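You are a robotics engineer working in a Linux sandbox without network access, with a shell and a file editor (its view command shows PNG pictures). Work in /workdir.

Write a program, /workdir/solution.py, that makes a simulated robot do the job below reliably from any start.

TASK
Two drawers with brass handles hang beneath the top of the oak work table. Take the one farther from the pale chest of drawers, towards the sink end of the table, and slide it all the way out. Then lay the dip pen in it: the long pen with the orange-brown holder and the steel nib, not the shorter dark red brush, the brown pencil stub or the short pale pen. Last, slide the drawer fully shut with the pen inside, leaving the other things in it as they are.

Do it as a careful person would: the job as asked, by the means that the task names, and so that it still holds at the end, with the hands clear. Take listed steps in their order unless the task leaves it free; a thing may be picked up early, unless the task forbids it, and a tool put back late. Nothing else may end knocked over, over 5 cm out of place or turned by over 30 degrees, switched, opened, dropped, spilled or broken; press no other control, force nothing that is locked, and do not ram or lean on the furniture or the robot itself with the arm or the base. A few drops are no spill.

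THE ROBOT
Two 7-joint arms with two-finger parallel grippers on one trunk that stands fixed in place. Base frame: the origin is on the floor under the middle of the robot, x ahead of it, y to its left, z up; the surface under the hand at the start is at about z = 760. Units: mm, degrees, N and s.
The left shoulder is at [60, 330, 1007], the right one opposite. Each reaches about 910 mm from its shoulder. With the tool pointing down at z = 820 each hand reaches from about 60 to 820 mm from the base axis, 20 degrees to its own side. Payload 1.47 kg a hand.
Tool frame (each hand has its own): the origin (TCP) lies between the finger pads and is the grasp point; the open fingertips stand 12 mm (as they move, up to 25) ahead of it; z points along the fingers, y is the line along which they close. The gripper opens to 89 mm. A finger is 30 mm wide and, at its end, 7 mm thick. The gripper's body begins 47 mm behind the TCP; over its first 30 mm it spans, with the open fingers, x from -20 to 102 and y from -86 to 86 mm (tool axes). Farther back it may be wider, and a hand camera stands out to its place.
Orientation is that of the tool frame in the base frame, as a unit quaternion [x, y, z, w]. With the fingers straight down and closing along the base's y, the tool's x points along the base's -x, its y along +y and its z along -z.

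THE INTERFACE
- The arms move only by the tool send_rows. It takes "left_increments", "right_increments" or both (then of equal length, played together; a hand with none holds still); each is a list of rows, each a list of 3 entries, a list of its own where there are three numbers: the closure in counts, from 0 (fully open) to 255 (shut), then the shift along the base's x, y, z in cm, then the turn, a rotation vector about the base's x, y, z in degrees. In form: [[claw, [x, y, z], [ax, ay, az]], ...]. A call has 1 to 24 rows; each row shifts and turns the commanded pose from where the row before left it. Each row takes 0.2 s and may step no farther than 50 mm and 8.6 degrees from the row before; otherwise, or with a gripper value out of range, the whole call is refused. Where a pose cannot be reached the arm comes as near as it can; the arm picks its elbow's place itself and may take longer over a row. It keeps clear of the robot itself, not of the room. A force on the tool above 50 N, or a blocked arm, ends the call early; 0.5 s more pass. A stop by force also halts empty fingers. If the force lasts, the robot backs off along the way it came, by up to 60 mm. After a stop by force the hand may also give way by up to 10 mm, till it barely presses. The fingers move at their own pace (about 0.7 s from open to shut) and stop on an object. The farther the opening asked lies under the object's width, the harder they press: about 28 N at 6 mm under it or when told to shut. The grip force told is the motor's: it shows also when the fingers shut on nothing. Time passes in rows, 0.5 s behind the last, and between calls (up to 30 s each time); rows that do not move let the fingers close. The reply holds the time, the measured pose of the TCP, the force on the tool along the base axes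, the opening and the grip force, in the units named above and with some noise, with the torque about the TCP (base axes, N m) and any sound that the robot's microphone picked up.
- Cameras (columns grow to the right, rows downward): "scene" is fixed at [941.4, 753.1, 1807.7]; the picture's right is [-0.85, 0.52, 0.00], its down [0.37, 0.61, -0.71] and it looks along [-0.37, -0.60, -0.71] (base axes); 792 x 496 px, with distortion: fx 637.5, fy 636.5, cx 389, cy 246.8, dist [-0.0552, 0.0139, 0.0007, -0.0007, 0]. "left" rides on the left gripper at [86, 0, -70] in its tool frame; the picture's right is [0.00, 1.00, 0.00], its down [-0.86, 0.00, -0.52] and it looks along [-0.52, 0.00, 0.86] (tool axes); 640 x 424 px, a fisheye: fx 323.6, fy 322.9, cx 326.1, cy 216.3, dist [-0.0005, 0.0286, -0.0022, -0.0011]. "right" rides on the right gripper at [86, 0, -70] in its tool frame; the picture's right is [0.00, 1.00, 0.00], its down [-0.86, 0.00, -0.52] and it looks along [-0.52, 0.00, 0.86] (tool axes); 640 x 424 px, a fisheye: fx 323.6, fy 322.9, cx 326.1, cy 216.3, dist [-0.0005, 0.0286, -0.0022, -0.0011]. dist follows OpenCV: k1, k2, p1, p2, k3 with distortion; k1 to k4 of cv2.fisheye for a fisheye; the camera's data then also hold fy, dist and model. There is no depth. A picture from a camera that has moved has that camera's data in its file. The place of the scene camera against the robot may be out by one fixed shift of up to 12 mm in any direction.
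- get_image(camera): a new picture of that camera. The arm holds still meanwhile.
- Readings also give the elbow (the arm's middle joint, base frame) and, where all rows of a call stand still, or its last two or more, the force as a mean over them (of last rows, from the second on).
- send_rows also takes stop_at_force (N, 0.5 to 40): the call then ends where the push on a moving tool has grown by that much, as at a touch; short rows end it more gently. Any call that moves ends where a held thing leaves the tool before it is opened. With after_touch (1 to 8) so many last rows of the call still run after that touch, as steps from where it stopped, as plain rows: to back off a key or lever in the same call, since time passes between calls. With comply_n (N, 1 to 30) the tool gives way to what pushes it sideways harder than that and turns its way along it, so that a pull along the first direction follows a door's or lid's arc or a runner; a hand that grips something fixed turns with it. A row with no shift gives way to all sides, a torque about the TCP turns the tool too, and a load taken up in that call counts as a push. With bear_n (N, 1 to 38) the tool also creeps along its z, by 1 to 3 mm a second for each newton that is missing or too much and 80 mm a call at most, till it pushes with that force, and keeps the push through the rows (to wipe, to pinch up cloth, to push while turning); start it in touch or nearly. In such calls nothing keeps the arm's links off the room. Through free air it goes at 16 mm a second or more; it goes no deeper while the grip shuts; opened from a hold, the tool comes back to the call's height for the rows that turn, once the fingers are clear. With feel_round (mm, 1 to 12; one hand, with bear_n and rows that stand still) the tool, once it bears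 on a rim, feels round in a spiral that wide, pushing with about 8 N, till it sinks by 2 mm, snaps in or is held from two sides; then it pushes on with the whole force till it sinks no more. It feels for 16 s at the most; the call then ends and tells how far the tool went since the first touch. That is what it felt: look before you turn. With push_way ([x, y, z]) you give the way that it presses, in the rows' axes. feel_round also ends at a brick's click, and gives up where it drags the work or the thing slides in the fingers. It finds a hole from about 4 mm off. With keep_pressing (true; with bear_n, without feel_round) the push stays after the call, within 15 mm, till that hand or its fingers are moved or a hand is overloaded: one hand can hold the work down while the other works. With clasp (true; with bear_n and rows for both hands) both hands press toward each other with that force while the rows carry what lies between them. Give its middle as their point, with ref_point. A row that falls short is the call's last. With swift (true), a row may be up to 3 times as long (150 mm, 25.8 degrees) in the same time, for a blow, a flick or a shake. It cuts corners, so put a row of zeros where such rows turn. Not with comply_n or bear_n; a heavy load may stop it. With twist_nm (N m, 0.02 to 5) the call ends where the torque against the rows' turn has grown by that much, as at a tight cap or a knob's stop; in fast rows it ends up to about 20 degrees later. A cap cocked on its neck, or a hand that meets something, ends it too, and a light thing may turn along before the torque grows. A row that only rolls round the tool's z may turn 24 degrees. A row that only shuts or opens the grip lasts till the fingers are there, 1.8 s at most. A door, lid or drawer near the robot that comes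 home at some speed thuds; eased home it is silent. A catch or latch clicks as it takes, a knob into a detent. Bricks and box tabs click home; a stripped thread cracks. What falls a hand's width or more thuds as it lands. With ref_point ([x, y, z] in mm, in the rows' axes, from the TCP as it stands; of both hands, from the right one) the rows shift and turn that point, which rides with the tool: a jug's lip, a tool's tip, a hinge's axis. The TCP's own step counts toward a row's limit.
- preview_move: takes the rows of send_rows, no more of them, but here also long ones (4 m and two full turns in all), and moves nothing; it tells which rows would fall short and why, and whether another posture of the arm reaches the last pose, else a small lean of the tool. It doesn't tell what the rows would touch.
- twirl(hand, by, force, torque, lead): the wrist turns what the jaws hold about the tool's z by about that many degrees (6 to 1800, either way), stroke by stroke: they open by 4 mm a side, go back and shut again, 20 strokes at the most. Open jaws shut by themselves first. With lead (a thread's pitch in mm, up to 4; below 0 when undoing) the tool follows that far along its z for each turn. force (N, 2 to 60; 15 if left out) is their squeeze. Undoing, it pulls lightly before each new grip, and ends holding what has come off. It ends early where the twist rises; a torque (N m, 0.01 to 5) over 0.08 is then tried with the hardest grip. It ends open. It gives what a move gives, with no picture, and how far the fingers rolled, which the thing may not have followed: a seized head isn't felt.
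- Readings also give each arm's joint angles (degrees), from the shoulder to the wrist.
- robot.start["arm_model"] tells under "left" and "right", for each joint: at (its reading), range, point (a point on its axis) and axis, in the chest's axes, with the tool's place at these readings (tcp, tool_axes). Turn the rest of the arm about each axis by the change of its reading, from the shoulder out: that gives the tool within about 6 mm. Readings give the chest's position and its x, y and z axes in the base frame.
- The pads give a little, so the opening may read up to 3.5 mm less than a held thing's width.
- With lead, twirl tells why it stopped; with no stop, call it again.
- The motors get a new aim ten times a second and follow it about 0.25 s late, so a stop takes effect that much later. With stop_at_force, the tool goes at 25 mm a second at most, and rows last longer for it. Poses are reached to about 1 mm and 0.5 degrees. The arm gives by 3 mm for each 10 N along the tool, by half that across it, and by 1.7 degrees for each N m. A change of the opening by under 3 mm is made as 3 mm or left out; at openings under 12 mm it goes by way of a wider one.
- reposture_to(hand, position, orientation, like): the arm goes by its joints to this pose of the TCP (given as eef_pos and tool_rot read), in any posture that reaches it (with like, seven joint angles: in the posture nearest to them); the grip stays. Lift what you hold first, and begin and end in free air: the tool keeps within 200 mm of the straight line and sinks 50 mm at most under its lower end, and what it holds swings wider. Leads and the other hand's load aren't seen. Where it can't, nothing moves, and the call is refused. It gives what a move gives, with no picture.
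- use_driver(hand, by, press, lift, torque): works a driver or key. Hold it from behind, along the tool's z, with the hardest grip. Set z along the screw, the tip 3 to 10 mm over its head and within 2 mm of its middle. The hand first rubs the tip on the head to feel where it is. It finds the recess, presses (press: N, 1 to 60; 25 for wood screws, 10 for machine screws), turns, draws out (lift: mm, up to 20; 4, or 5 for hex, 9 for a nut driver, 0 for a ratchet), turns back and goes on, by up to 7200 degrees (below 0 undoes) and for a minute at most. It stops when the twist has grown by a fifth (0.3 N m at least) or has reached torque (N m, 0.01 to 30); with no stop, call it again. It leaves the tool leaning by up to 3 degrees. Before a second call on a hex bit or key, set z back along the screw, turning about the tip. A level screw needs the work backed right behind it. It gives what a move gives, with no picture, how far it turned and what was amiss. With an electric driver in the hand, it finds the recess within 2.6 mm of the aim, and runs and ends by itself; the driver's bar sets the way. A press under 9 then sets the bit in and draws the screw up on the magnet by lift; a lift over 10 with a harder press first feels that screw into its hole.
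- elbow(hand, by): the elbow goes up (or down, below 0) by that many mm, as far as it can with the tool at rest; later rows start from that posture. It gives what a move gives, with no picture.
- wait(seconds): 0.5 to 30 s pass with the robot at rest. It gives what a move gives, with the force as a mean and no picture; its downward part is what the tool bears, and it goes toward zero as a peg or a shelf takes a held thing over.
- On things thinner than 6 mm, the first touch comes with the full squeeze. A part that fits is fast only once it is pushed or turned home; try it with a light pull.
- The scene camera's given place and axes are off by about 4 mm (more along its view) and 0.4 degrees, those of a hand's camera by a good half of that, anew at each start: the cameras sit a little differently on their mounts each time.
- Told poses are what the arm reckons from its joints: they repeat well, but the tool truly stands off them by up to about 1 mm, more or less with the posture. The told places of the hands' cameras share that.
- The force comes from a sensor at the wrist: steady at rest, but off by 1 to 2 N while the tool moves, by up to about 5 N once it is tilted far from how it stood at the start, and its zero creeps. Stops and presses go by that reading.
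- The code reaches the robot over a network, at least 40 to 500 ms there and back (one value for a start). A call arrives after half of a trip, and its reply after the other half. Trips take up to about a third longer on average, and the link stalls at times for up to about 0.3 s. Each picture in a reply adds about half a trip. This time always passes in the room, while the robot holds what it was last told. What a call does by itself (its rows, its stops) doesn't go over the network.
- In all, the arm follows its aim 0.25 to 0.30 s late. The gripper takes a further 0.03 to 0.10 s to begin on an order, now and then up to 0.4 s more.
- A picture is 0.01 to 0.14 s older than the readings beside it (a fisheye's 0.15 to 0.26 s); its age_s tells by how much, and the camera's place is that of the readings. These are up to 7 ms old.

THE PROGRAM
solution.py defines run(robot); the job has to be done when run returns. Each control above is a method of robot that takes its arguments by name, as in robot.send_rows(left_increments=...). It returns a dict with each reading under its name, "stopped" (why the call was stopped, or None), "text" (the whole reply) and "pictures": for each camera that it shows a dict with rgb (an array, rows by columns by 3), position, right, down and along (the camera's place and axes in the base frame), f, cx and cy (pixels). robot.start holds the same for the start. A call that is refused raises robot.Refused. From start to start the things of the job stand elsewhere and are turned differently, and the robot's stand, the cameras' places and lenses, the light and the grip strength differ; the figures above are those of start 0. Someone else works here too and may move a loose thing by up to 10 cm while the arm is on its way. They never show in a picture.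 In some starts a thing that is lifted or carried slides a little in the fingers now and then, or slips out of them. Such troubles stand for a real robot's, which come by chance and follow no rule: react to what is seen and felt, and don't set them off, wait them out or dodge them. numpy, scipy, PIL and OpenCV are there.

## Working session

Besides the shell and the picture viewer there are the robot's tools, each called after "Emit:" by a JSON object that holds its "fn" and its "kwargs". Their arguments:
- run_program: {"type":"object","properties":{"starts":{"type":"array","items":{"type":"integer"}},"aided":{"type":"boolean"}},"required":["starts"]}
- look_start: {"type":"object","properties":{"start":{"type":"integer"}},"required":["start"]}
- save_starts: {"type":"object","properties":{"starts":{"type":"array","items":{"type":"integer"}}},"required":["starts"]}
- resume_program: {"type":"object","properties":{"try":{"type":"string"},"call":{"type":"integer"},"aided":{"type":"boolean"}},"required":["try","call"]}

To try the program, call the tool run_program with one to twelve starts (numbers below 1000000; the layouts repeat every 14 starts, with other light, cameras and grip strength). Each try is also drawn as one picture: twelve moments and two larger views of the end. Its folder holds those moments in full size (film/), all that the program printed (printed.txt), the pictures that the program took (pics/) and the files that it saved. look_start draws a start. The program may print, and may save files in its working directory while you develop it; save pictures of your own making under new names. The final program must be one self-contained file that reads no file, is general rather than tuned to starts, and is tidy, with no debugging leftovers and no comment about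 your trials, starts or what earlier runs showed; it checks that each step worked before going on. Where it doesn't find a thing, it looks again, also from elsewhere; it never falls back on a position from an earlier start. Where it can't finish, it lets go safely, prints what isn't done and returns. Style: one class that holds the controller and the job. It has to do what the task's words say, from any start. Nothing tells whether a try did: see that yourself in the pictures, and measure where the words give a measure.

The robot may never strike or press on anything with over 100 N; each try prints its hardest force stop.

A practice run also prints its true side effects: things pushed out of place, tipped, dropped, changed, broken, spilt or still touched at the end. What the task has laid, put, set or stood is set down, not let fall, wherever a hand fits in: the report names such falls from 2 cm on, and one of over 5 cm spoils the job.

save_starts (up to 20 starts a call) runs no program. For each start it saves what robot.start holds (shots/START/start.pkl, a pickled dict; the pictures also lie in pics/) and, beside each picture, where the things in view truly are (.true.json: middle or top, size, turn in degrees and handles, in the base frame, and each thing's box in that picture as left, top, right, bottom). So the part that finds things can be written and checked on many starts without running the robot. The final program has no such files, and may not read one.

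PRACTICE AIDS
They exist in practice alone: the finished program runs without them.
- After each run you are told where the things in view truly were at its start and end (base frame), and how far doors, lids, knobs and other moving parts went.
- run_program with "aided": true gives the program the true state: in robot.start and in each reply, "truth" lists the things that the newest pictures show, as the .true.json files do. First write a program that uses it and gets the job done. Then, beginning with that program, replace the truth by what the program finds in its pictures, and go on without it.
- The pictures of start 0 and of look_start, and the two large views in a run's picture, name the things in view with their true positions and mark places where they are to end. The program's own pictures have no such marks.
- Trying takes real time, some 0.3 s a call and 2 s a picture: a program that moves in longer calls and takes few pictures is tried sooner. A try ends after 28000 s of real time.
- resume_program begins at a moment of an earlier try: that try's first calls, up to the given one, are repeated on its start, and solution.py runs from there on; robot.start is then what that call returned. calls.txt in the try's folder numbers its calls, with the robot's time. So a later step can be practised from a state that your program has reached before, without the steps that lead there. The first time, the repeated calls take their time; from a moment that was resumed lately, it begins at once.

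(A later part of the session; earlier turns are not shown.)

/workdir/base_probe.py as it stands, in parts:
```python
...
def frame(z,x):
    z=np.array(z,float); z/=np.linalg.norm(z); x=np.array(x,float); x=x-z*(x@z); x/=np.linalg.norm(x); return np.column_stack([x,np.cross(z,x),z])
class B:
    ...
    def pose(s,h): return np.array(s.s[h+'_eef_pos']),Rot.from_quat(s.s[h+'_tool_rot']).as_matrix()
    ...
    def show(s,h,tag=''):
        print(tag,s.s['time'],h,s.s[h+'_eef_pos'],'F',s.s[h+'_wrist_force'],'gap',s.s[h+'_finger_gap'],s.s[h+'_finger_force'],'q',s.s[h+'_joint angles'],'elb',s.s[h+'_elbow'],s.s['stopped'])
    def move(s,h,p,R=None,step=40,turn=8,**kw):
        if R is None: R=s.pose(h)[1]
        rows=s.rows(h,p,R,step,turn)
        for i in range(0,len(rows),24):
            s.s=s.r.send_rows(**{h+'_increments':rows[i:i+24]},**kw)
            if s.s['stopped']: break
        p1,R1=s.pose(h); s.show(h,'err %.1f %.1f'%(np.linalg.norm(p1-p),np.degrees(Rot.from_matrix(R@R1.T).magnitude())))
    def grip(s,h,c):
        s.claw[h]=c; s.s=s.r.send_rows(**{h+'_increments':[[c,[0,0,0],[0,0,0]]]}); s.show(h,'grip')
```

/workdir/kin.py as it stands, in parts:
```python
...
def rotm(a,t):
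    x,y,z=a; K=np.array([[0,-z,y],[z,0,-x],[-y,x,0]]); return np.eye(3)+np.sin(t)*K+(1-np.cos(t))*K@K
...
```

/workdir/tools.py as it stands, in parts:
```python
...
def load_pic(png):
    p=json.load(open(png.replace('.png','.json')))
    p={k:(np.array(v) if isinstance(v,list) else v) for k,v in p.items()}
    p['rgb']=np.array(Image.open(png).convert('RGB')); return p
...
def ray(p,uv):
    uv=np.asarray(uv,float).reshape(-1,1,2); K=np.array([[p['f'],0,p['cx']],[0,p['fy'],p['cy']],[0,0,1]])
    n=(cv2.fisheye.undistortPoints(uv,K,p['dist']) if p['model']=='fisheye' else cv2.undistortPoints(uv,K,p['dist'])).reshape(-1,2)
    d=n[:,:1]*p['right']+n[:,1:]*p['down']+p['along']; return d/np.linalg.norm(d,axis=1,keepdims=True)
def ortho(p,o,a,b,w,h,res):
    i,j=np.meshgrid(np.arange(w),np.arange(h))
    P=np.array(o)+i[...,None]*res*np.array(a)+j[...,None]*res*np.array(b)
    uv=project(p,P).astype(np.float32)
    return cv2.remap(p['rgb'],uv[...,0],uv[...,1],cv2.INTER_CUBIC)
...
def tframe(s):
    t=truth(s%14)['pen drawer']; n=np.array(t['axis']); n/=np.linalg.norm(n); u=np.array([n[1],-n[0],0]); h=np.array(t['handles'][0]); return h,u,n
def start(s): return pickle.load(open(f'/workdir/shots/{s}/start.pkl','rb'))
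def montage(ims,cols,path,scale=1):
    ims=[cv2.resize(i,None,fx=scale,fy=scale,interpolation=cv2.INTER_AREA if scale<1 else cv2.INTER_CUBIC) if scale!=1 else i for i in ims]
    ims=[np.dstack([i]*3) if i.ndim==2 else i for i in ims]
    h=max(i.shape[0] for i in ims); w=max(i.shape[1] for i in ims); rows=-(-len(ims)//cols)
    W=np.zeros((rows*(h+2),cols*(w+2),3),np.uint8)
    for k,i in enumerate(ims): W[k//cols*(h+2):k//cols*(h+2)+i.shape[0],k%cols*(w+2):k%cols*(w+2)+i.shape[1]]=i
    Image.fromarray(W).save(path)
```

```bash
cd /workdir; cut -c1-700 runs/003_start0/printed.txt; ls runs/003_start0 runs/003_start0/pics; cat runs/003_start0/calls.txt | cut -c1-200
```

```text
err 1.4 0.3 2.8 left [608.5, 168.1, 811.4] F [-0.1, -0.2, -0.1] gap 88.8 0.1 q [144.7, -39.5, -143.5, 126.5, -62.3, -15.8, -171.5] elb [256.9, 431.1, 1206.0] None
time: 2.8
left_eef_pos: [608.5, 168.1, 811.4]
left_tool_rot: [0.355, 0.852, -0.148, 0.354]
left_wrist_force: [-0.1, -0.2, -0.1]
left_torque: [0.0, -0.05, 0.02]
left_finger_gap: 88.8
left_finger_force: 0.1
left_joint angles: [144.7, -39.5, -143.5, 126.5, -62.3, -15.8, -171.5]
left_elbow: [256.9, 431.1, 1206.0]
right_eef_pos: [587.5, -259.9, 956.1]
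right_tool_rot: [0.0, 1.0, 0.0, 0.0]
right_wrist_force: [0.1, -0.2, -0.3]
right_torque: [0.03, 0.01, 0.0]
right_finger_gap: 88.8
right_finger_force: 0.0
right_joint angles: [-52.7, 31.1, 73.4, 101.9, -31.6, 71.3, -150.7]
right_elbow: [200.1, -430.0, 1249.9]
left joints allow a turn about the tool's z of: [30.0, -360.0]
chest position: [0.0, -0.0, 1007.1]
chest axes: [[1.0, 0.0, 0.0], [0.0, 1.0, 0.0], [0.0, 0.0, 1.0]]
dict_keys(['stopped', 'text', 'time', 'left_eef_pos', 'left_tool_rot', 'left_wrist_force', 'left_torque', 'left_finger_gap', 'left_finger_force', 'left_joint angles', 'left_elbow', 'right_eef_pos', 'right_tool_rot', 'right_wrist_force', 'right_torque', 'right_finger_gap', 'right_finger_force', 'right_joint angles', 'right_elbow', "left joints allow a turn about the tool's z of", 'chest position', 'chest axes', 'truth', 'pictures']) dict_keys([])
dict_keys(['stopped', 'text', 'taken', 'truth', 'pictures'])
taken
1 0 {'stopped': None, 'text': 'left hand would fall short: row 1, 2 (row 1: joint 1, 3, 7 at its end (1 is at the shoulder); short by 64.0 mm and 39.0 degrees; another posture of the arm reaches the last pose)', 'left hand would fall short': 'row 1, 2 (row 1: joint 1, 3, 7 at its end (1 is at the shoulder); short by 64.0 mm and 39.0 degrees; another posture of the arm reaches the last pose)', 'truth': [{'name': 'pen drawer', 'centre': [906.0, -128.0, 665.0], 'handles': [[750.0, 28.0, 681.0]], 'moves': 'slides', 'axis': [-0.71, 0.71, 0.0], 'now': 0.0, 'shut_open': [0.0, 320.0]}, {'name': 'dip pen', 'centre': [588.0, -512.0, 764.0], 'size': [191.0, 8.0, 7.0], 'yaw': -116.0, 'tilt': 0, 'foot_to
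1 20 {'stopped': None, 'text': 'left hand would fall short: row 1, 2 (row 1: joint 1, 3, 7 at its end (1 is at the shoulder); short by 59.0 mm and 34.0 degrees; another posture of the arm reaches the last pose)', 'left hand would fall short': 'row 1, 2 (row 1: joint 1, 3, 7 at its end (1 is at the shoulder); short by 59.0 mm and 34.0 degrees; another posture of the arm reaches the last pose)', 'truth': [{'name': 'pen drawer', 'centre': [906.0, -128.0, 665.0], 'handles': [[750.0, 28.0, 681.0]], 'moves': 'slides', 'axis': [-0.71, 0.71, 0.0], 'now': 0.0, 'shut_open': [0.0, 320.0]}, {'name': 'dip pen', 'centre': [588.0, -512.0, 764.0], 'size': [191.0, 8.0, 7.0], 'yaw': -116.0, 'tilt': 0, 'foot_t
1 40 {'stopped': None, 'text': 'left hand would fall short: row 1, 2 (row 1: joint 1, 3, 7 at its end (1 is at the shoulder); short by 41.0 mm and 23.0 degrees; another posture of the arm reaches the last pose)', 'left hand would fall short': 'row 1, 2 (row 1: joint 1, 3, 7 at its end (1 is at the shoulder); short by 41.0 mm and 23.0 degrees; another posture of the arm reaches the last pose)', 'truth': [{'name': 'pen drawer', 'centre': [906.0, -128.0, 665.0], 'handles': [[750.0, 28.0, 681.0]], 'moves': 'slides', 'axis': [-0.71, 0.71, 0.0], 'now': 0.0, 'shut_open': [0.0, 320.0]}, {'name': 'dip pen', 'centre': [588.0, -512.0, 764.0], 'size': [191.0, 8.0, 7.0], 'yaw': -116.0, 'tilt': 0, 'foot_t
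-1 0 {'stopped': None, 'text': 'every row is in reach', 'every row is in reach': '', 'truth': [{'name': 'pen drawer', 'centre': [906.0, -128.0, 665.0], 'handles': [[750.0, 28.0, 681.0]], 'moves': 'slides', 'axis': [-0.71, 0.71, 0.0], 'now': 0.0, 'shut_open': [0.0, 320.0]}, {'name': 'dip pen', 'centre': [588.0, -512.0, 764.0], 'size': [191.0, 8.0, 7.0], 'yaw': -116.0, 'tilt': 0, 'foot_top_z': [760.0, 767.0]}, {'name': 'brown pencil stub', 'centre': [470.0, -470.0, 762.0], 'size': [74.0, 4.0, 4.0], 'yaw': -135.0, 'tilt': 0, 'foot_top_z': [760.0, 764.0]}, {'name': 'fine red brush', 'centre': [513.0, -513.0, 761.0], 'size': [147.0, 3.0, 3.0], 'yaw': -135.0, 'tilt': 0, 'foot_top_z': [760.0, 763.0
-1 20 {'stopped': None, 'text': 'every row is in reach', 'every row is in reach': '', 'truth': [{'name': 'pen drawer', 'centre': [906.0, -128.0, 665.0], 'handles': [[750.0, 28.0, 681.0]], 'moves': 'slides', 'axis': [-0.71, 0.71, 0.0], 'now': 0.0, 'shut_open': [0.0, 320.0]}, {'name': 'dip pen', 'centre': [588.0, -512.0, 764.0], 'size': [191.0, 8.0, 7.0], 'yaw': -116.0, 'tilt': 0, 'foot_top_z': [760.0, 767.0]}, {'name': 'brown pencil stub', 'centre': [470.0, -470.0, 762.0], 'size': [74.0, 4.0, 4.0], 'yaw': -135.0, 'tilt': 0, 'foot_top_z': [760.0, 764.0]}, {'name': 'fine red brush', 'centre': [513.0, -513.0, 761.0], 'size': [147.0, 3.0, 3.0], 'yaw': -135.0, 'tilt': 0, 'foot_top_z': [760.0, 763.
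-1 40 {'stopped': None, 'text': 'every row is in reach', 'every row is in reach': '', 'truth': [{'name': 'pen drawer', 'centre': [906.0, -128.0, 665.0], 'handles': [[750.0, 28.0, 681.0]], 'moves': 'slides', 'axis': [-0.71, 0.71, 0.0], 'now': 0.0, 'shut_open': [0.0, 320.0]}, {'name': 'dip pen', 'centre': [588.0, -512.0, 764.0], 'size': [191.0, 8.0, 7.0], 'yaw': -116.0, 'tilt': 0, 'foot_top_z': [760.0, 767.0]}, {'name': 'brown pencil stub', 'centre': [470.0, -470.0, 762.0], 'size': [74.0, 4.0, 4.0], 'yaw': -135.0, 'tilt': 0, 'foot_top_z': [760.0, 764.0]}, {'name': 'fine red brush', 'centre': [513.0, -513.0, 761.0], 'size': [147.0, 3.0, 3.0], 'yaw': -135.0, 'tilt': 0, 'foot_top_z': [760.0, 763.
err 1.4 0.2 4.6 left [665.1, 114.2, 740.7] F [-0.3, -0.1, -0.2] gap 88.8 0.2 q [167.2, -53.0, -158.6, 109.0, -53.8, -19.2, -172.5] elb [321.1, 370.0, 1144.0] None
runs/003_start0:
calls.txt
film
film.png
pics
printed.txt
solution.py

runs/003_start0/pics:
000_left.json
000_left.png
000_right.json
000_right.png
000_scene.json
000_scene.png
002_left.json
002_left.png
010_left.json
010_left.png
011_scene.json
011_scene.png
1 2.8 s send_rows
2 2.9 s get_image
3 3.0 s preview_move
4 3.1 s preview_move
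5 3.2 s preview_move
6 3.2 s preview_move
7 3.3 s preview_move
8 3.4 s preview_move
9 4.6 s send_rows
10 4.7 s get_image
11 4.8 s get_image
```

View /workdir/runs/003_start0/film.png

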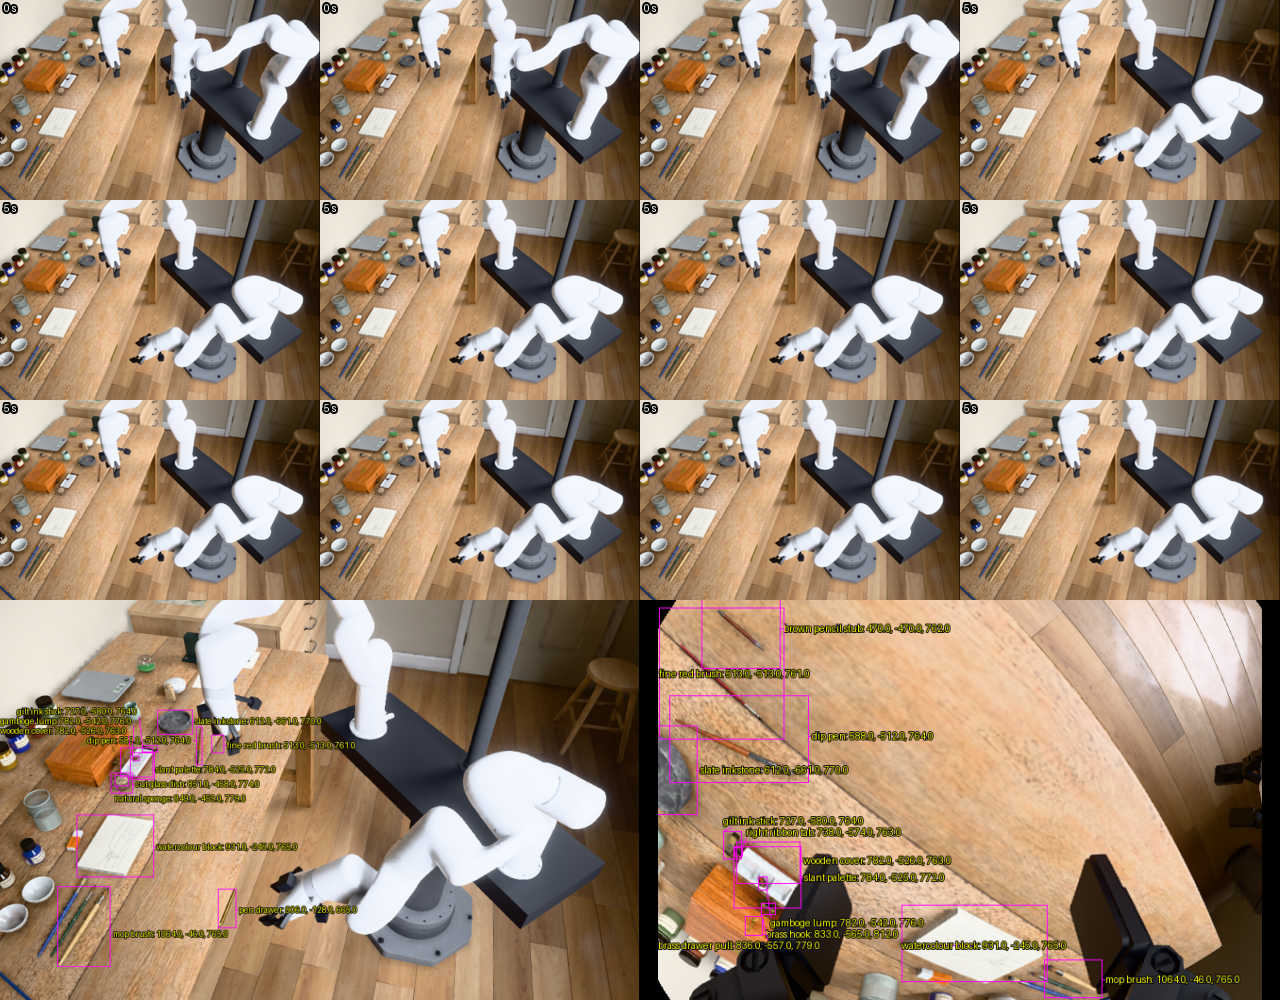

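```bash
cd /workdir; python3 -c "
from tools import *
montage([load_pic(f'runs/003_start0/pics/{k}_left.png')['rgb'] for k in ('002','010')],2,'pics/a.png',1.3)"
```

```text
(no output)
```

View /workdir/pics/a.png

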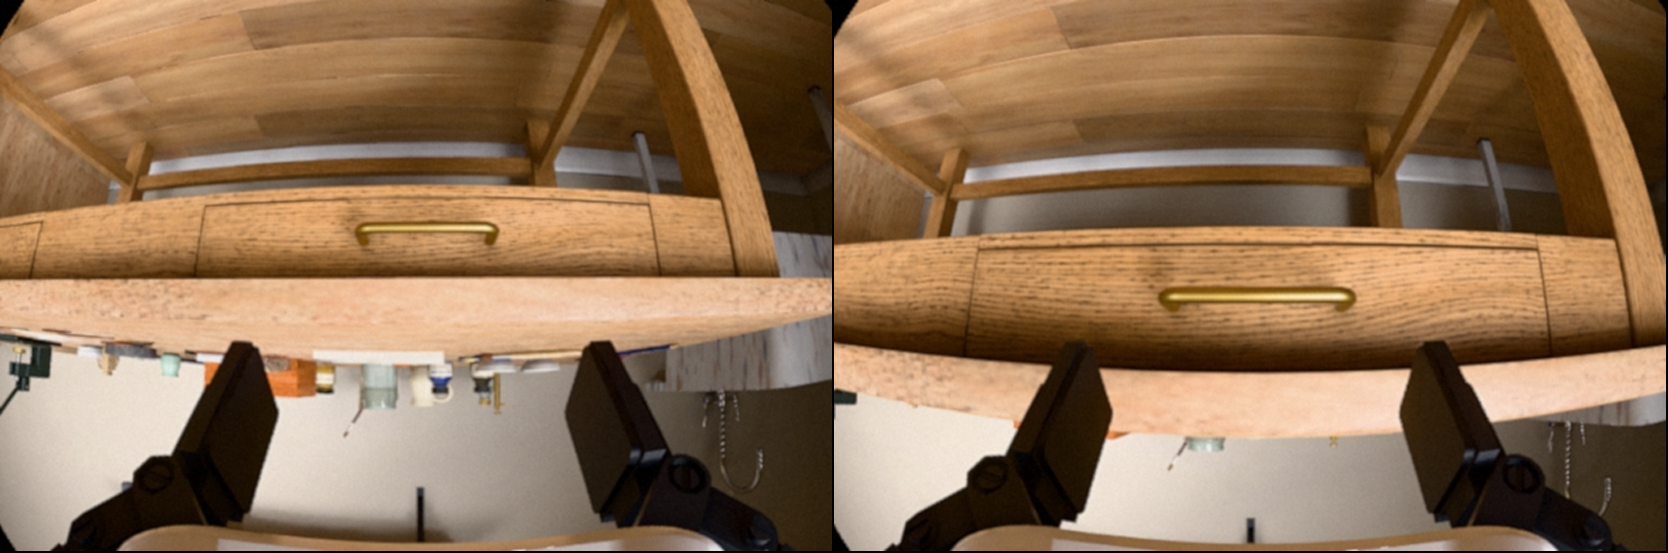

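```bash
cd /workdir; cat >> tools.py <<'E'
def tri(obs):
    A=np.zeros((3,3));b=np.zeros(3)
    for p,uv in obs:
        d=ray(p,uv)[0]; M=np.eye(3)-np.outer(d,d); A+=M; b+=M@p['position']
    return np.linalg.solve(A,b)
E
python3 -c "
from tools import *
a,b=[load_pic(f'runs/003_start0/pics/{k}_left.png') for k in ('002','010')]
h,u,n=tframe(0); Z=np.array([0,0,1.])
loc=lambda P:np.round([(P-h)@u,(P-h)@n,P[2]],1)
def sweep(c,e1,e2,dirn,rng,w,hh):
    out=[]
    for d in rng:
        o=c+dirn*d
        A,B=[cv2.cvtColor(ortho(p,o,e1,e2,w,hh,1.),cv2.COLOR_RGB2GRAY).astype(float) for p in (a,b)]
        A-=cv2.GaussianBlur(A,(0,0),4);B-=cv2.GaussianBlur(B,(0,0),4)
        out.append((A*B).sum()/np.sqrt((A*A).sum()*(B*B).sum()))
    return rng[np.argmax(out)],max(out)
print('front',sweep(h-u*220+Z*5,u,-Z,n,np.arange(-60,0,.5),140,50),sweep(h+u*80+Z*5,u,-Z,n,np.arange(-60,0,.5),140,50))
print('edge',sweep(h-u*30+Z*75,u,-Z,n,np.arange(-20,40,.5),60,25))
print('bar',sweep(h-u*35+Z*8,u,-Z,n,np.arange(-20,20,.5),70,16))
ims=[]
for p in (a,b):
  for dn in (-31,0,11):
    o=h-u*280+n*dn; o[2]=780
    im=ortho(p,o,u,-Z,1120,400,.5).copy()
    for z in range(600,780,20): cv2.line(im,(0,(780-z)*2),(15,(780-z)*2),(255,0,0)); cv2.putText(im,str(z),(16,(780-z)*2+4),0,.4,(255,0,0))
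    for x in range(-250,260,50): cv2.line(im,((x+280)*2,380),((x+280)*2,400),(255,0,0)); cv2.putText(im,str(x),((x+280)*2,378),0,.4,(255,0,0))
    ims.append(im)
montage([ims[3],ims[4],ims[2]],1,'pics/a.png')"
```

```text
front (np.float64(-34.5), np.float64(0.8486662341171961)) (np.float64(-28.0), np.float64(0.7654825457692372))
edge (np.float64(11.5), np.float64(0.6901697110668588))
bar (np.float64(3.5), np.float64(0.934155903271939))
```

View /workdir/pics/a.png

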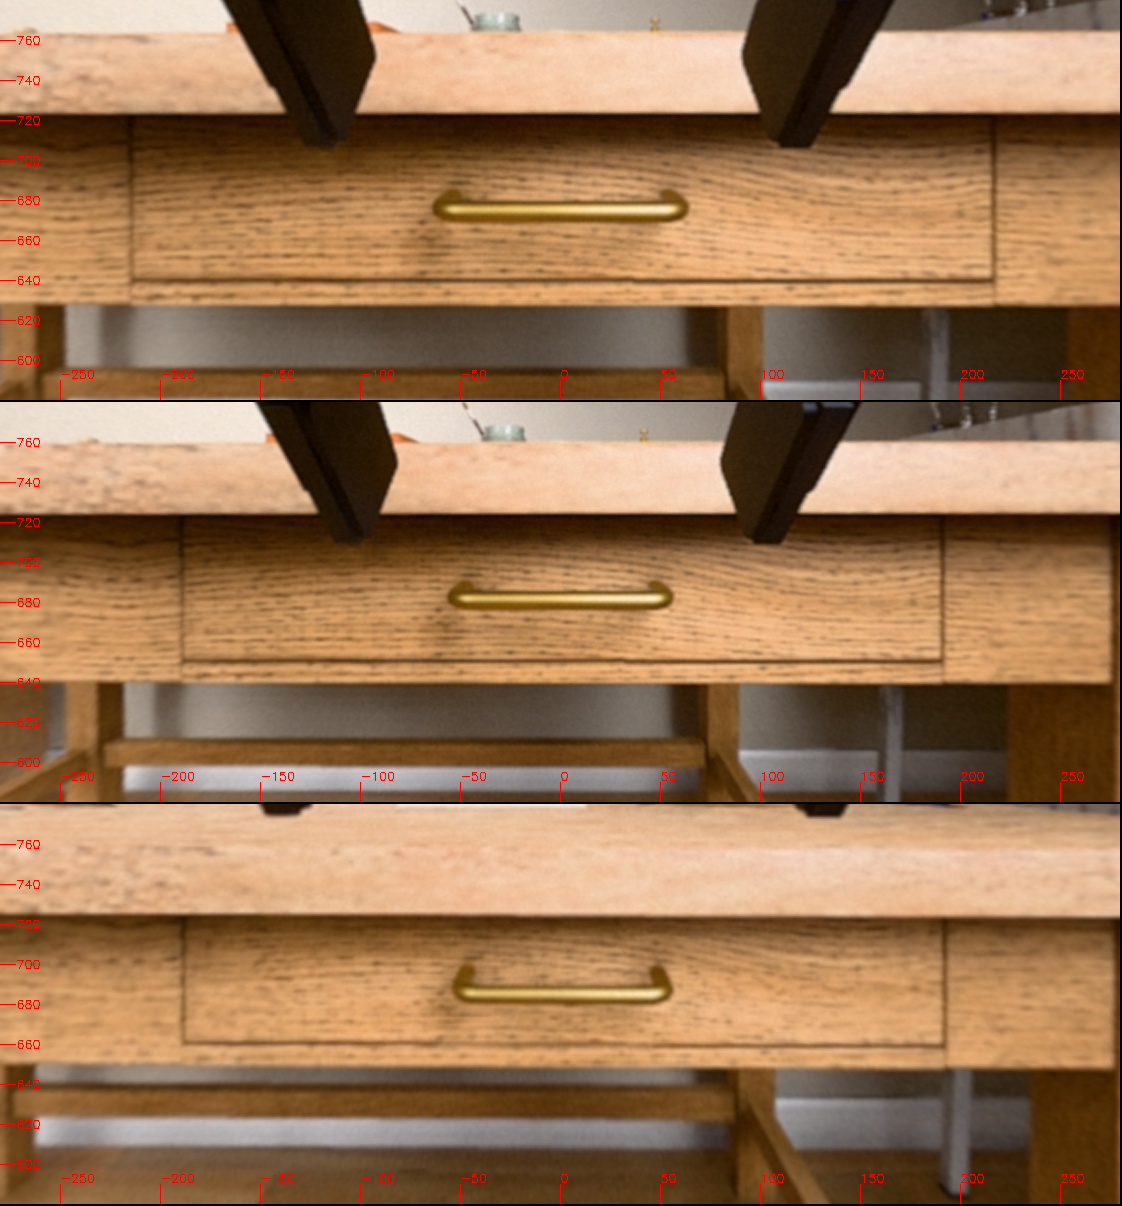

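```bash
cd /workdir; python3 - <<'E'
from tools import *; from kin import *; from base_probe import frame,Z
rng=np.random.default_rng(0)
for s in [0,3,5,6,7,8,11,12]:
    d=start(s); h,u,n=tframe(s)
    for hand in ('left','right'):
        A=Arm(d,hand)
        for sg in (1,-1):
          for pitch in (0,15):
            a=np.radians(pitch); R=frame(-n*np.cos(a)-Z*np.sin(a),u*sg)
            best=None
            for k in range(12):
                q=rng.uniform(-1,1,7)*np.radians([90,50,90,50,150,70,150])+np.radians([0,40,0,90,0,30,0])
                qs=[];ok=True
                for t in (0,100,200,300,400):
                    q,e=A.ik(h+n*t,R,q); qs.append(q); ok&=e<1
                    if not ok:break
                if ok:
                    m=np.degrees(min(np.min(np.array(qs)-A.lim[:,0]),np.min(A.lim[:,1]-np.array(qs))))
                    if best is None or m>best[0]: best=(m,np.degrees(qs[0]).round(),np.degrees(qs[-1]).round())
            if best: print(s,hand,sg,pitch,round(best[0]),*best[1:])
E
```

```text
0 left 1 0 39 [  3.  79.  17.  75. 136.  59. -84.] [ -28.   60.   -5.  131.  103.   97. -100.]
0 left 1 15 42 [  1.  73.  23.  75. 133.  37. -83.] [-37.  48.   8. 138. 105.  71. -97.]
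0 left -1 0 23 [ 20.  77.  -6.  77. 152.  69. 107.] [  2.  68. -27. 133. 121. 121.  89.]
0 left -1 15 40 [  5.  71.  17.  76. 135.  40. 100.] [-29.  47.   0. 138. 108.  77.  84.]
3 left 1 0 20 [  68.   98.  -52.   60. -153.   49.  -53.] [ 105.   89.  -26.  144. -128.  100.  -33.]
3 left 1 15 8 [ 33.  79.   9.  59. 166.  31. -89.] [  17.   48.    2.  153.  154.   93. -100.]
3 left -1 0 25 [ 18.  89.  33.  59. 150.  48.  76.] [-18.  68.  15. 143. 125.  96.  57.]
3 left -1 15 19 [  9.  97.  59.  53. 153.  19.  48.] [-55.  77.  40. 146. 131.  52.  36.]
3 right 1 0 21 [  28.   77.   10.   78. -108.   92.   63.] [ 68.  97.  26.  40. -92. 122.  52.]
3 right 1 15 40 [ 36.  67.  -5.  86. -90.  68.  61.] [ 68.  78.  12.  62. -68. 102.  59.]
3 right -1 0 23 [  47.   78.  -17.   77.  -84.   75. -115.] [  78.   95.   -1.   40.  -65.  112. -130.]
3 right -1 15 41 [  46.   68.  -18.   86.  -80.   59. -119.] [  75.   77.   -1.   63.  -57.   96. -124.]
5 left 1 0 30 [ -13.   88.   46.   84.  129.   48. -112.] [ -60.   67.   19.  141.   92.   71. -117.]
5 left 1 15 30 [  -5.   76.   39.   85.  145.   34. -110.] [ -52.   53.   21.  149.  108.   63. -115.]
5 left -1 0 31 [  5.  76.  23.  87. 144.  62.  83.] [-24.  63.  -4. 142. 106. 101.  67.]
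5 left -1 15 29 [-16.  89.  56.  82. 142.  25.  52.] [-81.  69.  40. 148. 100.  36.  58.]
6 left 1 0 33 [ 14.  85.   9.  57. 142.  55. -75.] [-15.  61.  -8. 129. 115. 101. -96.]
6 left 1 15 34 [ 19.  78.   2.  60. 139.  38. -65.] [ -7.  48. -10. 136. 120.  84. -90.]
6 left -1 0 30 [  6.  88.  22.  56. 131.  49.  99.] [-33.  61.   7. 128. 106.  87.  80.]
6 left -1 15 36 [  7.  82.  25.  57. 127.  29. 104.] [-38.  50.  16. 135. 111.  65.  82.]
7 left 1 0 26 [  12.   80.   25.   76.  149.   57. -100.] [ -16.   64.    3.  144.  118.  102. -117.]
7 left 1 15 24 [   0.   85.   47.   72.  151.   28. -120.] [ -52.   62.   31.  150.  120.   58. -127.]
7 left -1 0 23 [ -4.  95.  52.  73. 132.  43.  64.] [-57.  75.  25. 142. 100.  67.  53.]
7 left -1 15 25 [ -1.  86.  49.  72. 150.  27.  58.] [-55.  63.  33. 149. 120.  56.  51.]
11 left 1 0 31 [ 13.  82.  14.  66. 144.  56. -84.] [ -15.   61.   -5.  135.  116.  101. -102.]
11 left 1 15 35 [  8.  79.  27.  65. 137.  30. -87.] [ -35.   49.   15.  141.  116.   68. -104.]
11 left -1 0 32 [ 12.  82.  16.  66. 143.  55.  95.] [-17.  61.  -3. 135. 115.  99.  77.]
11 left -1 15 33 [ 11.  77.  21.  65. 140.  33.  96.] [-27.  48.   9. 142. 118.  73.  78.]
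12 left 1 0 35 [  3.  77.  21.  81. 140.  60. -92.] [ -27.   61.   -4.  137.  104.   98. -106.]
12 left 1 15 36 [ -2.  73.  31.  81. 139.  35. -96.] [ -44.   49.   15.  144.  107.   67. -105.]
12 left -1 0 39 [ -0.  78.  25.  81. 136.  58.  86.] [-34.  61.   1. 137. 101.  92.  73.]
12 left -1 15 36 [ -1.  73.  30.  81. 139.  36.  85.] [-43.  49.  13. 144. 107.  68.  75.]
```

```bash
cd /workdir; python3 - <<'E'
from tools import *; from kin import *; from base_probe import frame,Z
rng=np.random.default_rng(0)
for s in [8]:
    d=start(s); h,u,n=tframe(s)
    for hand in ('right',):
        A=Arm(d,hand)
        for yaw in (0,10,20,30):
         for sg in (1,):
          for pitch in (0,15,25):
            a=np.radians(pitch); y=np.radians(yaw); R=rotm(Z,y)@frame(-n*np.cos(a)-Z*np.sin(a),u*sg)
            best=None
            for k in range(12):
                q=rng.uniform(-1,1,7)*np.radians([90,50,90,50,150,70,150])+np.radians([0,40,0,90,0,30,0])
                qs=[];ok=True
                for t in (0,100,200,280,320,350,380,400):
                    q,e=A.ik(h+n*t,R,q); ok&=e<1
                    if not ok:break
                    qs.append(q); T=t
                if qs:
                    m=np.degrees(min(np.min(np.array(qs)-A.lim[:,0]),np.min(A.lim[:,1]-np.array(qs))))
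                    if best is None or (T,m)>best[0]: best=((T,round(m)),np.degrees(qs[0]).round(),np.degrees(qs[-1]).round())
            if best: print(s,hand,yaw,sg,pitch,*best)
E
cat base_probe.py > solution.py; cat >> solution.py <<'E'
def run(robot):
    b=B(robot)
    t=[t for t in robot.start['truth'] if t['name']=='pen drawer'][0]
    n=np.array(t['axis']); n/=np.linalg.norm(n); u=np.array([n[1],-n[0],0]); h=np.array(t['handles'][0])
    a=np.radians(12)
    R=frame(-n*np.cos(a)-Z*np.sin(a),u)
    z=R[:,2]
    b.s=robot.reposture_to(hand='left',position=(h+n*170+Z*30).tolist(),orientation=Rot.from_matrix(R).as_quat().tolist(),like=[-15,60,15,105,120,55,-90]); b.show('left')
    robot.get_image(camera='left')
    b.grip('left',150)
    b.move('left',h-z*70,R)
    robot.get_image(camera='left')
    b.move('left',h-z*8,R,step=10,stop_at_force=8)
    robot.get_image(camera='left')
    b.grip('left',255)
    robot.get_image(camera='left');robot.get_image(camera='scene')
    for k in range(8):
        b.move('left',b.pose('left')[0]+n*45,step=5,stop_at_force=20,comply_n=6)
        print([t['now'] for t in b.s['truth'] if t['name']=='pen drawer'], [l for l in b.s['text'].split('\n') if 'sound' in l])
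        if b.s['stopped']: break
    print(b.s['text'])
    robot.get_image(camera='scene')
    b.grip('left',150)
    b.move('left',b.pose('left')[0]-z*50)
    b.move('left',b.pose('left')[0]+Z*200)
    b.grip('left',0)
    R=frame(-Z,[-1,0,0])
    b.s=robot.reposture_to(hand='left',position=(h+n*150+np.array([-30,0,250])).tolist(),orientation=Rot.from_matrix(R).as_quat().tolist(),like=[-15,20,15,100,0,70,-150]); b.show('left')
    robot.get_image(camera='left')
    b.move('left',b.pose('left')[0]+u*60)
    robot.get_image(camera='left')
    robot.get_image(camera='scene')
E
```

```text
8 right 0 1 0 (320, 20) [  3.  71.   6.  92. -87.  97.  73.] [ 36.  98.  16.  35. -74. 124.  53.]
8 right 0 1 15 (380, 25) [ 42.  72. -42. 105. -43.  48.  56.] [ 53.  93. -27.  38. -23. 105.  45.]
8 right 0 1 25 (400, 37) [ 21.  56. -22. 107. -64.  53.  63.] [ 45.  81.  -5.  49. -38. 100.  54.]
8 right 10 1 0 (380, 18) [ 41.  77. -36. 103. -62.  59.  72.] [ 55. 100. -23.  35. -40. 110.  45.]
8 right 10 1 15 (400, 36) [ 28.  61. -26. 110. -75.  55.  73.] [ 51.  82.  -8.  54. -45. 100.  53.]
8 right 10 1 25 (400, 46) [ 19.  52. -20. 113. -80.  50.  70.] [ 45.  72.  -0.  66. -48.  91.  57.]
8 right 20 1 0 (400, 30) [ 23.  66. -16. 109. -92.  75.  85.] [ 49.  88.   1.  53. -67. 109.  56.]
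8 right 20 1 15 (400, 44) [ 24.  57. -22. 116. -93.  56.  82.] [ 49.  74.  -2.  71. -58.  92.  58.]
8 right 20 1 25 (400, 50) [  -2.   47.    1.  119. -105.   62.   75.] [ 31.  68.  21.  78. -72.  94.  63.]
8 right 30 1 0 (400, 38) [ 37.  70. -30. 115. -96.  62.  95.] [ 58.  80. -10.  71. -63.  94.  60.]
8 right 30 1 15 (400, 50) [  19.   53.  -17.  122. -111.   60.   89.] [ 45.  68.   5.  83. -71.  89.  63.]
8 right 30 1 25 (400, 51) [ -15.   46.   12.  125. -122.   67.   76.] [ 22.  67.  32.  89. -88.  96.  65.]
```

Emit:
{"fn": "run_program", "kwargs": {"starts": [0], "aided": true}}

```text
start 0: the program ran to its end; ended at 42 s after 28 calls; force stops 0; side effects: none; picture: runs/004_start0/film.png
truly, at the start (base frame, mm): pen drawer middle [906.0, -128.0, 665.0], slid to 0.0 (shut 0.0, open 320.0); dip pen middle [588.0, -512.0, 764.0], turned -116.0 degrees; brown pencil stub middle [470.0, -470.0, 762.0], turned -135.0 degrees; fine red brush middle [513.0, -513.0, 761.0], turned -135.0 degrees; natural sponge middle [849.0, -459.0, 779.0]; slant palette middle [784.0, -525.0, 772.0], turned -135.0 degrees; cut glass dish middle [851.0, -458.0, 774.0], turned -135.0 degrees; wooden cover middle [782.0, -526.0, 763.0], turned -135.0 degrees; gamboge lump middle [782.0, -542.0, 776.0], turned -135.0 degrees; watercolour block middle [931.0, -245.0, 765.0], turned -132.0 degrees; right ribbon tab middle [738.0, -574.0, 763.0], turned to -1.0 degrees (shut 0.0, open 50.0); gilt ink stick middle [727.0, -580.0, 764.0], turned -135.0 degrees; brass hook middle [833.0, -565.0, 812.0], turned to -0.0 degrees (shut 0.0, open 80.0); brass drawer pull middle [836.0, -557.0, 779.0], turned to 0.0 degrees (shut 0.0, open 85.0); slate inkstone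 middle [612.0, -661.0, 770.0], turned -135.0 degrees; quill pen middle [379.0, -604.0, 763.0], turned -135.0 degrees
truly, at the end (base frame, mm): pen drawer middle [680.0, 98.0, 665.0], slid to 319.7 (shut 0.0, open 320.0); dip pen middle [588.0, -512.0, 764.0], turned -116.0 degrees; pen drawer inside top [668.0, 110.0, 646.0], turned -135.0 degrees; pencil middle [694.0, 211.0, 650.0], turned -131.0 degrees; pencil middle [674.0, 231.0, 650.0], turned -134.0 degrees; bulldog clip jaw middle [570.0, 139.0, 657.0], turned to -0.0 degrees (shut 0.0, open 32.0); pencil middle [654.0, 251.0, 650.0], turned -137.0 degrees; ruler middle [682.0, 110.0, 647.0], turned -133.0 degrees; bulldog clip middle [568.0, 136.0, 651.0], turned -135.0 degrees; bulldog clip jaw middle [538.0, 95.0, 657.0], turned to -0.0 degrees (shut 0.0, open 32.0); brown pencil stub middle [470.0, -470.0, 762.0], turned -135.0 degrees; bulldog clip middle [535.0, 93.0, 651.0], turned -135.0 degrees; magnifying glass middle [796.0, 95.0, 655.0], turned -130.0 degrees; fine red brush middle [513.0, -513.0, 761.0], turned -135.0 degrees; bulldog clip jaw middle [505.0, 51.0, 657.0], turned to -0.0 degrees (shut 0.0, open 32.0); bulldog clip middle [503.0, 49.0, 651.0], turned -135.0 degrees
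truly, parts that move: pen drawer slides from 0 (shut) to 320 (open) mm: 0 at the start, 0 to 319.7 on the way, 319.7 at the end; right ribbon tab turns from 0 (shut) to 50 (open) degrees: -1 at the start, -1 to -1 on the way, -1 at the end; brass hook turns from 0 (shut) to 80 (open) degrees: -0 at the start, -0 to -0 on the way, -0 at the end; brass drawer pull turns from 0 (shut) to 85 (open) degrees: 0 at the start, 0 to 0 on the way, 0 at the end; bulldog clip jaw turns from 0 (shut) to 32 (open) degrees: -0 at the start, -0 to -0 on the way, -0 at the end; bulldog clip jaw turns from 0 (shut) to 32 (open) degrees: -0 at the start, -0 to -0 on the way, -0 at the end; bulldog clip jaw turns from 0 (shut) to 32 (open) degrees: -0 at the start, -0 to -0 on the way, -0 at the end
, 224.0, 683.3] F [3.6, -3.3, -0.3] gap 9.6 28.0 q [-28.1, 53.6, 16.8, 127.5, 118.9, 66.4, -96.5] elb [301.2, 442.0, 1140.0] None
[268.3] []
err 0.3 0.0 29.4 left [522.0, 255.6, 683.2] F [3.2, -3.9, -0.4] gap 9.6 27.7 q [-31.7, 52.0, 13.4, 131.9, 113.8, 69.7, -97.1] elb [289.0, 457.9, 1146.9] None
[313.2] []
err 30.2 0.3 31.3 left [510.9, 265.5, 684.8] F [-5.0, 2.4, 3.4] gap 10.0 28.1 q [-32.9, 51.5, 12.2, 133.2, 111.8, 71.2, -97.3] elb [284.9, 462.9, 1149.2] stopped in row 7 (left hand): the force on the tool changed by as much as was asked; the commanded pose now lies on the row's line, as far along as the tool got
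[319.7] []
time: 31.3
left_eef_pos: [510.9, 265.5, 684.8]
left_tool_rot: [0.714, 0.296, 0.241, 0.586]
left_wrist_force: [-5.0, 2.4, 3.4]
left_torque: [-0.08, -0.03, 0.01]
left_finger_gap: 10.0
left_finger_force: 28.1
left_joint angles: [-32.9, 51.5, 12.2, 133.2, 111.8, 71.2, -97.3]
left_elbow: [284.9, 462.9, 1149.2]
right_eef_pos: [587.3, -259.5, 956.1]
right_tool_rot: [0.0, 1.0, 0.0, 0.0]
right_wrist_force: [-0.3, -0.1, 0.0]
right_torque: [0.02, -0.04, -0.01]
right_finger_gap: 88.8
right_finger_force: 0.1
right_joint angles: [-52.7, 31.2, 73.4, 101.8, -31.6, 71.3, -150.8]
right_elbow: [200.1, -430.0, 1249.9]
left joints allow a turn about the tool's z of: [80.0, -280.0]
chest position: [-0.2, 0.1, 1007.1]
chest axes: [[1.0, 0.0002, 0.0002], [-0.0002, 1.0, 0.0], [-0.0002, 0.0, 1.0]]
stopped in row 7 (left hand): the force on the tool changed by as much as was asked; the commanded pose now lies on the row's line, as far along as the tool got
grip 33.1 left [510.9, 265.5, 684.9] F [-0.5, -0.3, -0.3] gap 36.4 0.0 q [-33.0, 51.5, 12.2, 133.2, 111.8, 71.2, -97.3] elb [284.9, 462.9, 1149.2] None
err 1.8 0.1 34.1 left [477.5, 298.7, 695.0] F [-0.6, -1.0, -0.2] gap 36.4 0.1 q [-36.8, 48.1, 8.3, 137.8, 105.6, 74.0, -97.0] elb [266.9, 475.0, 1164.0] None
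err 0.3 0.1 35.9 left [477.6, 298.4, 895.0] F [-0.5, -0.8, -0.2] gap 36.4 0.0 q [-37.1, 1.0, 12.3, 156.4, 104.1, 71.7, -67.5] elb [112.0, 355.0, 1298.9] None
grip 37.1 left [477.8, 298.8, 895.1] F [-0.4, -0.7, -0.3] gap 88.8 0.0 q [-37.2, 1.1, 12.2, 156.4, 104.1, 71.8, -67.6] elb [112.0, 355.9, 1298.9] None
 40.3 left [613.9, 133.6, 930.7] F [-0.2, -0.2, -0.2] gap 88.8 0.1 q [0.1, 26.1, 24.1, 90.6, -11.4, 65.7, -153.3] elb [232.2, 308.0, 1248.9] None
err 0.9 0.3 41.4 left [656.2, 176.4, 931.5] F [0.3, 0.1, 0.1] gap 88.8 0.0 q [-2.1, 32.0, 22.4, 81.4, -12.4, 69.1, -158.5] elb [257.0, 317.0, 1230.0] None
```

```bash
cd /workdir; head -22 runs/004_start0/printed.txt | cut -c1-150; ls runs/004_start0/pics | grep png; python3 -c "
from tools import *
fs=sorted(glob.glob('runs/004_start0/pics/*.png'))[3:]
montage([load_pic(f)['rgb'] for f in fs],3,'pics/a.png',.8)"
```

```text
 3.4 left [630.4, 148.2, 711.2] F [-0.2, -0.6, -0.1] gap 88.8 0.1 q [-21.4, 55.2, 25.2, 115.9, 128.1, 55.0, -94.0] elb [316.9, 407.1, 1135.0] None
grip 4.8 left [630.1, 148.0, 711.0] F [-0.2, -0.7, -0.2] gap 37.2 0.1 q [-21.4, 55.2, 25.2, 115.9, 128.2, 55.1, -94.1] elb [316.9, 407.1, 1135.0] None
err 0.3 0.2 6.0 left [701.4, 76.2, 695.5] F [-0.6, -0.4, -0.3] gap 37.2 0.2 q [-9.7, 65.2, 25.8, 95.0, 132.4, 46.1, -90.6] elb [346.0, 356.1, 1087.3] 
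err 0.1 0.2 9.3 left [744.5, 33.5, 682.8] F [-0.3, -0.5, -0.2] gap 37.2 0.1 q [-1.9, 73.6, 25.0, 78.2, 132.1, 40.8, -86.3] elb [355.2, 318.0, 1044.0] 
grip 10.6 left [744.3, 33.5, 682.9] F [-0.2, -0.3, -0.1] gap 9.6 27.8 q [-1.9, 73.6, 25.1, 78.2, 132.1, 40.8, -86.2] elb [355.2, 318.0, 1044.0] None
err 2.1 0.2 13.5 left [714.1, 64.0, 683.0] F [3.6, -3.3, -0.2] gap 9.6 27.5 q [-7.1, 68.9, 24.9, 89.6, 132.4, 45.8, -89.6] elb [350.9, 343.9, 1067.9] 
[42.8] []
err 0.2 0.0 16.2 left [682.1, 95.9, 682.9] F [3.0, -3.7, -0.3] gap 9.6 28.1 q [-11.9, 64.8, 24.3, 99.6, 131.4, 50.4, -91.9] elb [344.1, 368.1, 1088.0]
[87.7] []
err 0.3 0.0 18.8 left [650.3, 127.8, 683.2] F [4.0, -3.1, -0.3] gap 9.6 27.9 q [-16.3, 61.3, 23.2, 108.1, 129.6, 54.8, -93.6] elb [334.9, 389.1, 1104.
[132.4] []
err 0.7 0.0 21.4 left [617.9, 160.0, 683.2] F [2.9, -3.1, -0.3] gap 9.6 27.8 q [-20.4, 58.3, 21.6, 115.7, 126.9, 58.9, -94.8] elb [323.9, 408.2, 1119.
[177.8] []
err 0.1 0.0 24.1 left [586.1, 191.8, 683.3] F [3.7, -3.0, -0.3] gap 9.6 28.0 q [-24.4, 55.8, 19.5, 122.1, 123.3, 62.8, -95.7] elb [313.0, 425.0, 1130.
[222.8] []
err 0.5 0.0 26.7 left [554.0, 224.0, 683.3] F [3.6, -3.3, -0.3] gap 9.6 28.0 q [-28.1, 53.6, 16.8, 127.5, 118.9, 66.4, -96.5] elb [301.2, 442.0, 1140.
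[268.3] []
err 0.3 0.0 29.4 left [522.0, 255.6, 683.2] F [3.2, -3.9, -0.4] gap 9.6 27.7 q [-31.7, 52.0, 13.4, 131.9, 113.8, 69.7, -97.1] elb [289.0, 457.9, 1146.
[313.2] []
err 30.2 0.3 31.3 left [510.9, 265.5, 684.8] F [-5.0, 2.4, 3.4] gap 10.0 28.1 q [-32.9, 51.5, 12.2, 133.2, 111.8, 71.2, -97.3] elb [284.9, 462.9, 1149
[319.7] []
time: 31.3
000_left.png
000_right.png
000_scene.png
002_left.png
006_left.png
008_left.png
010_left.png
011_scene.png
023_scene.png
030_left.png
032_left.png
033_scene.png
```

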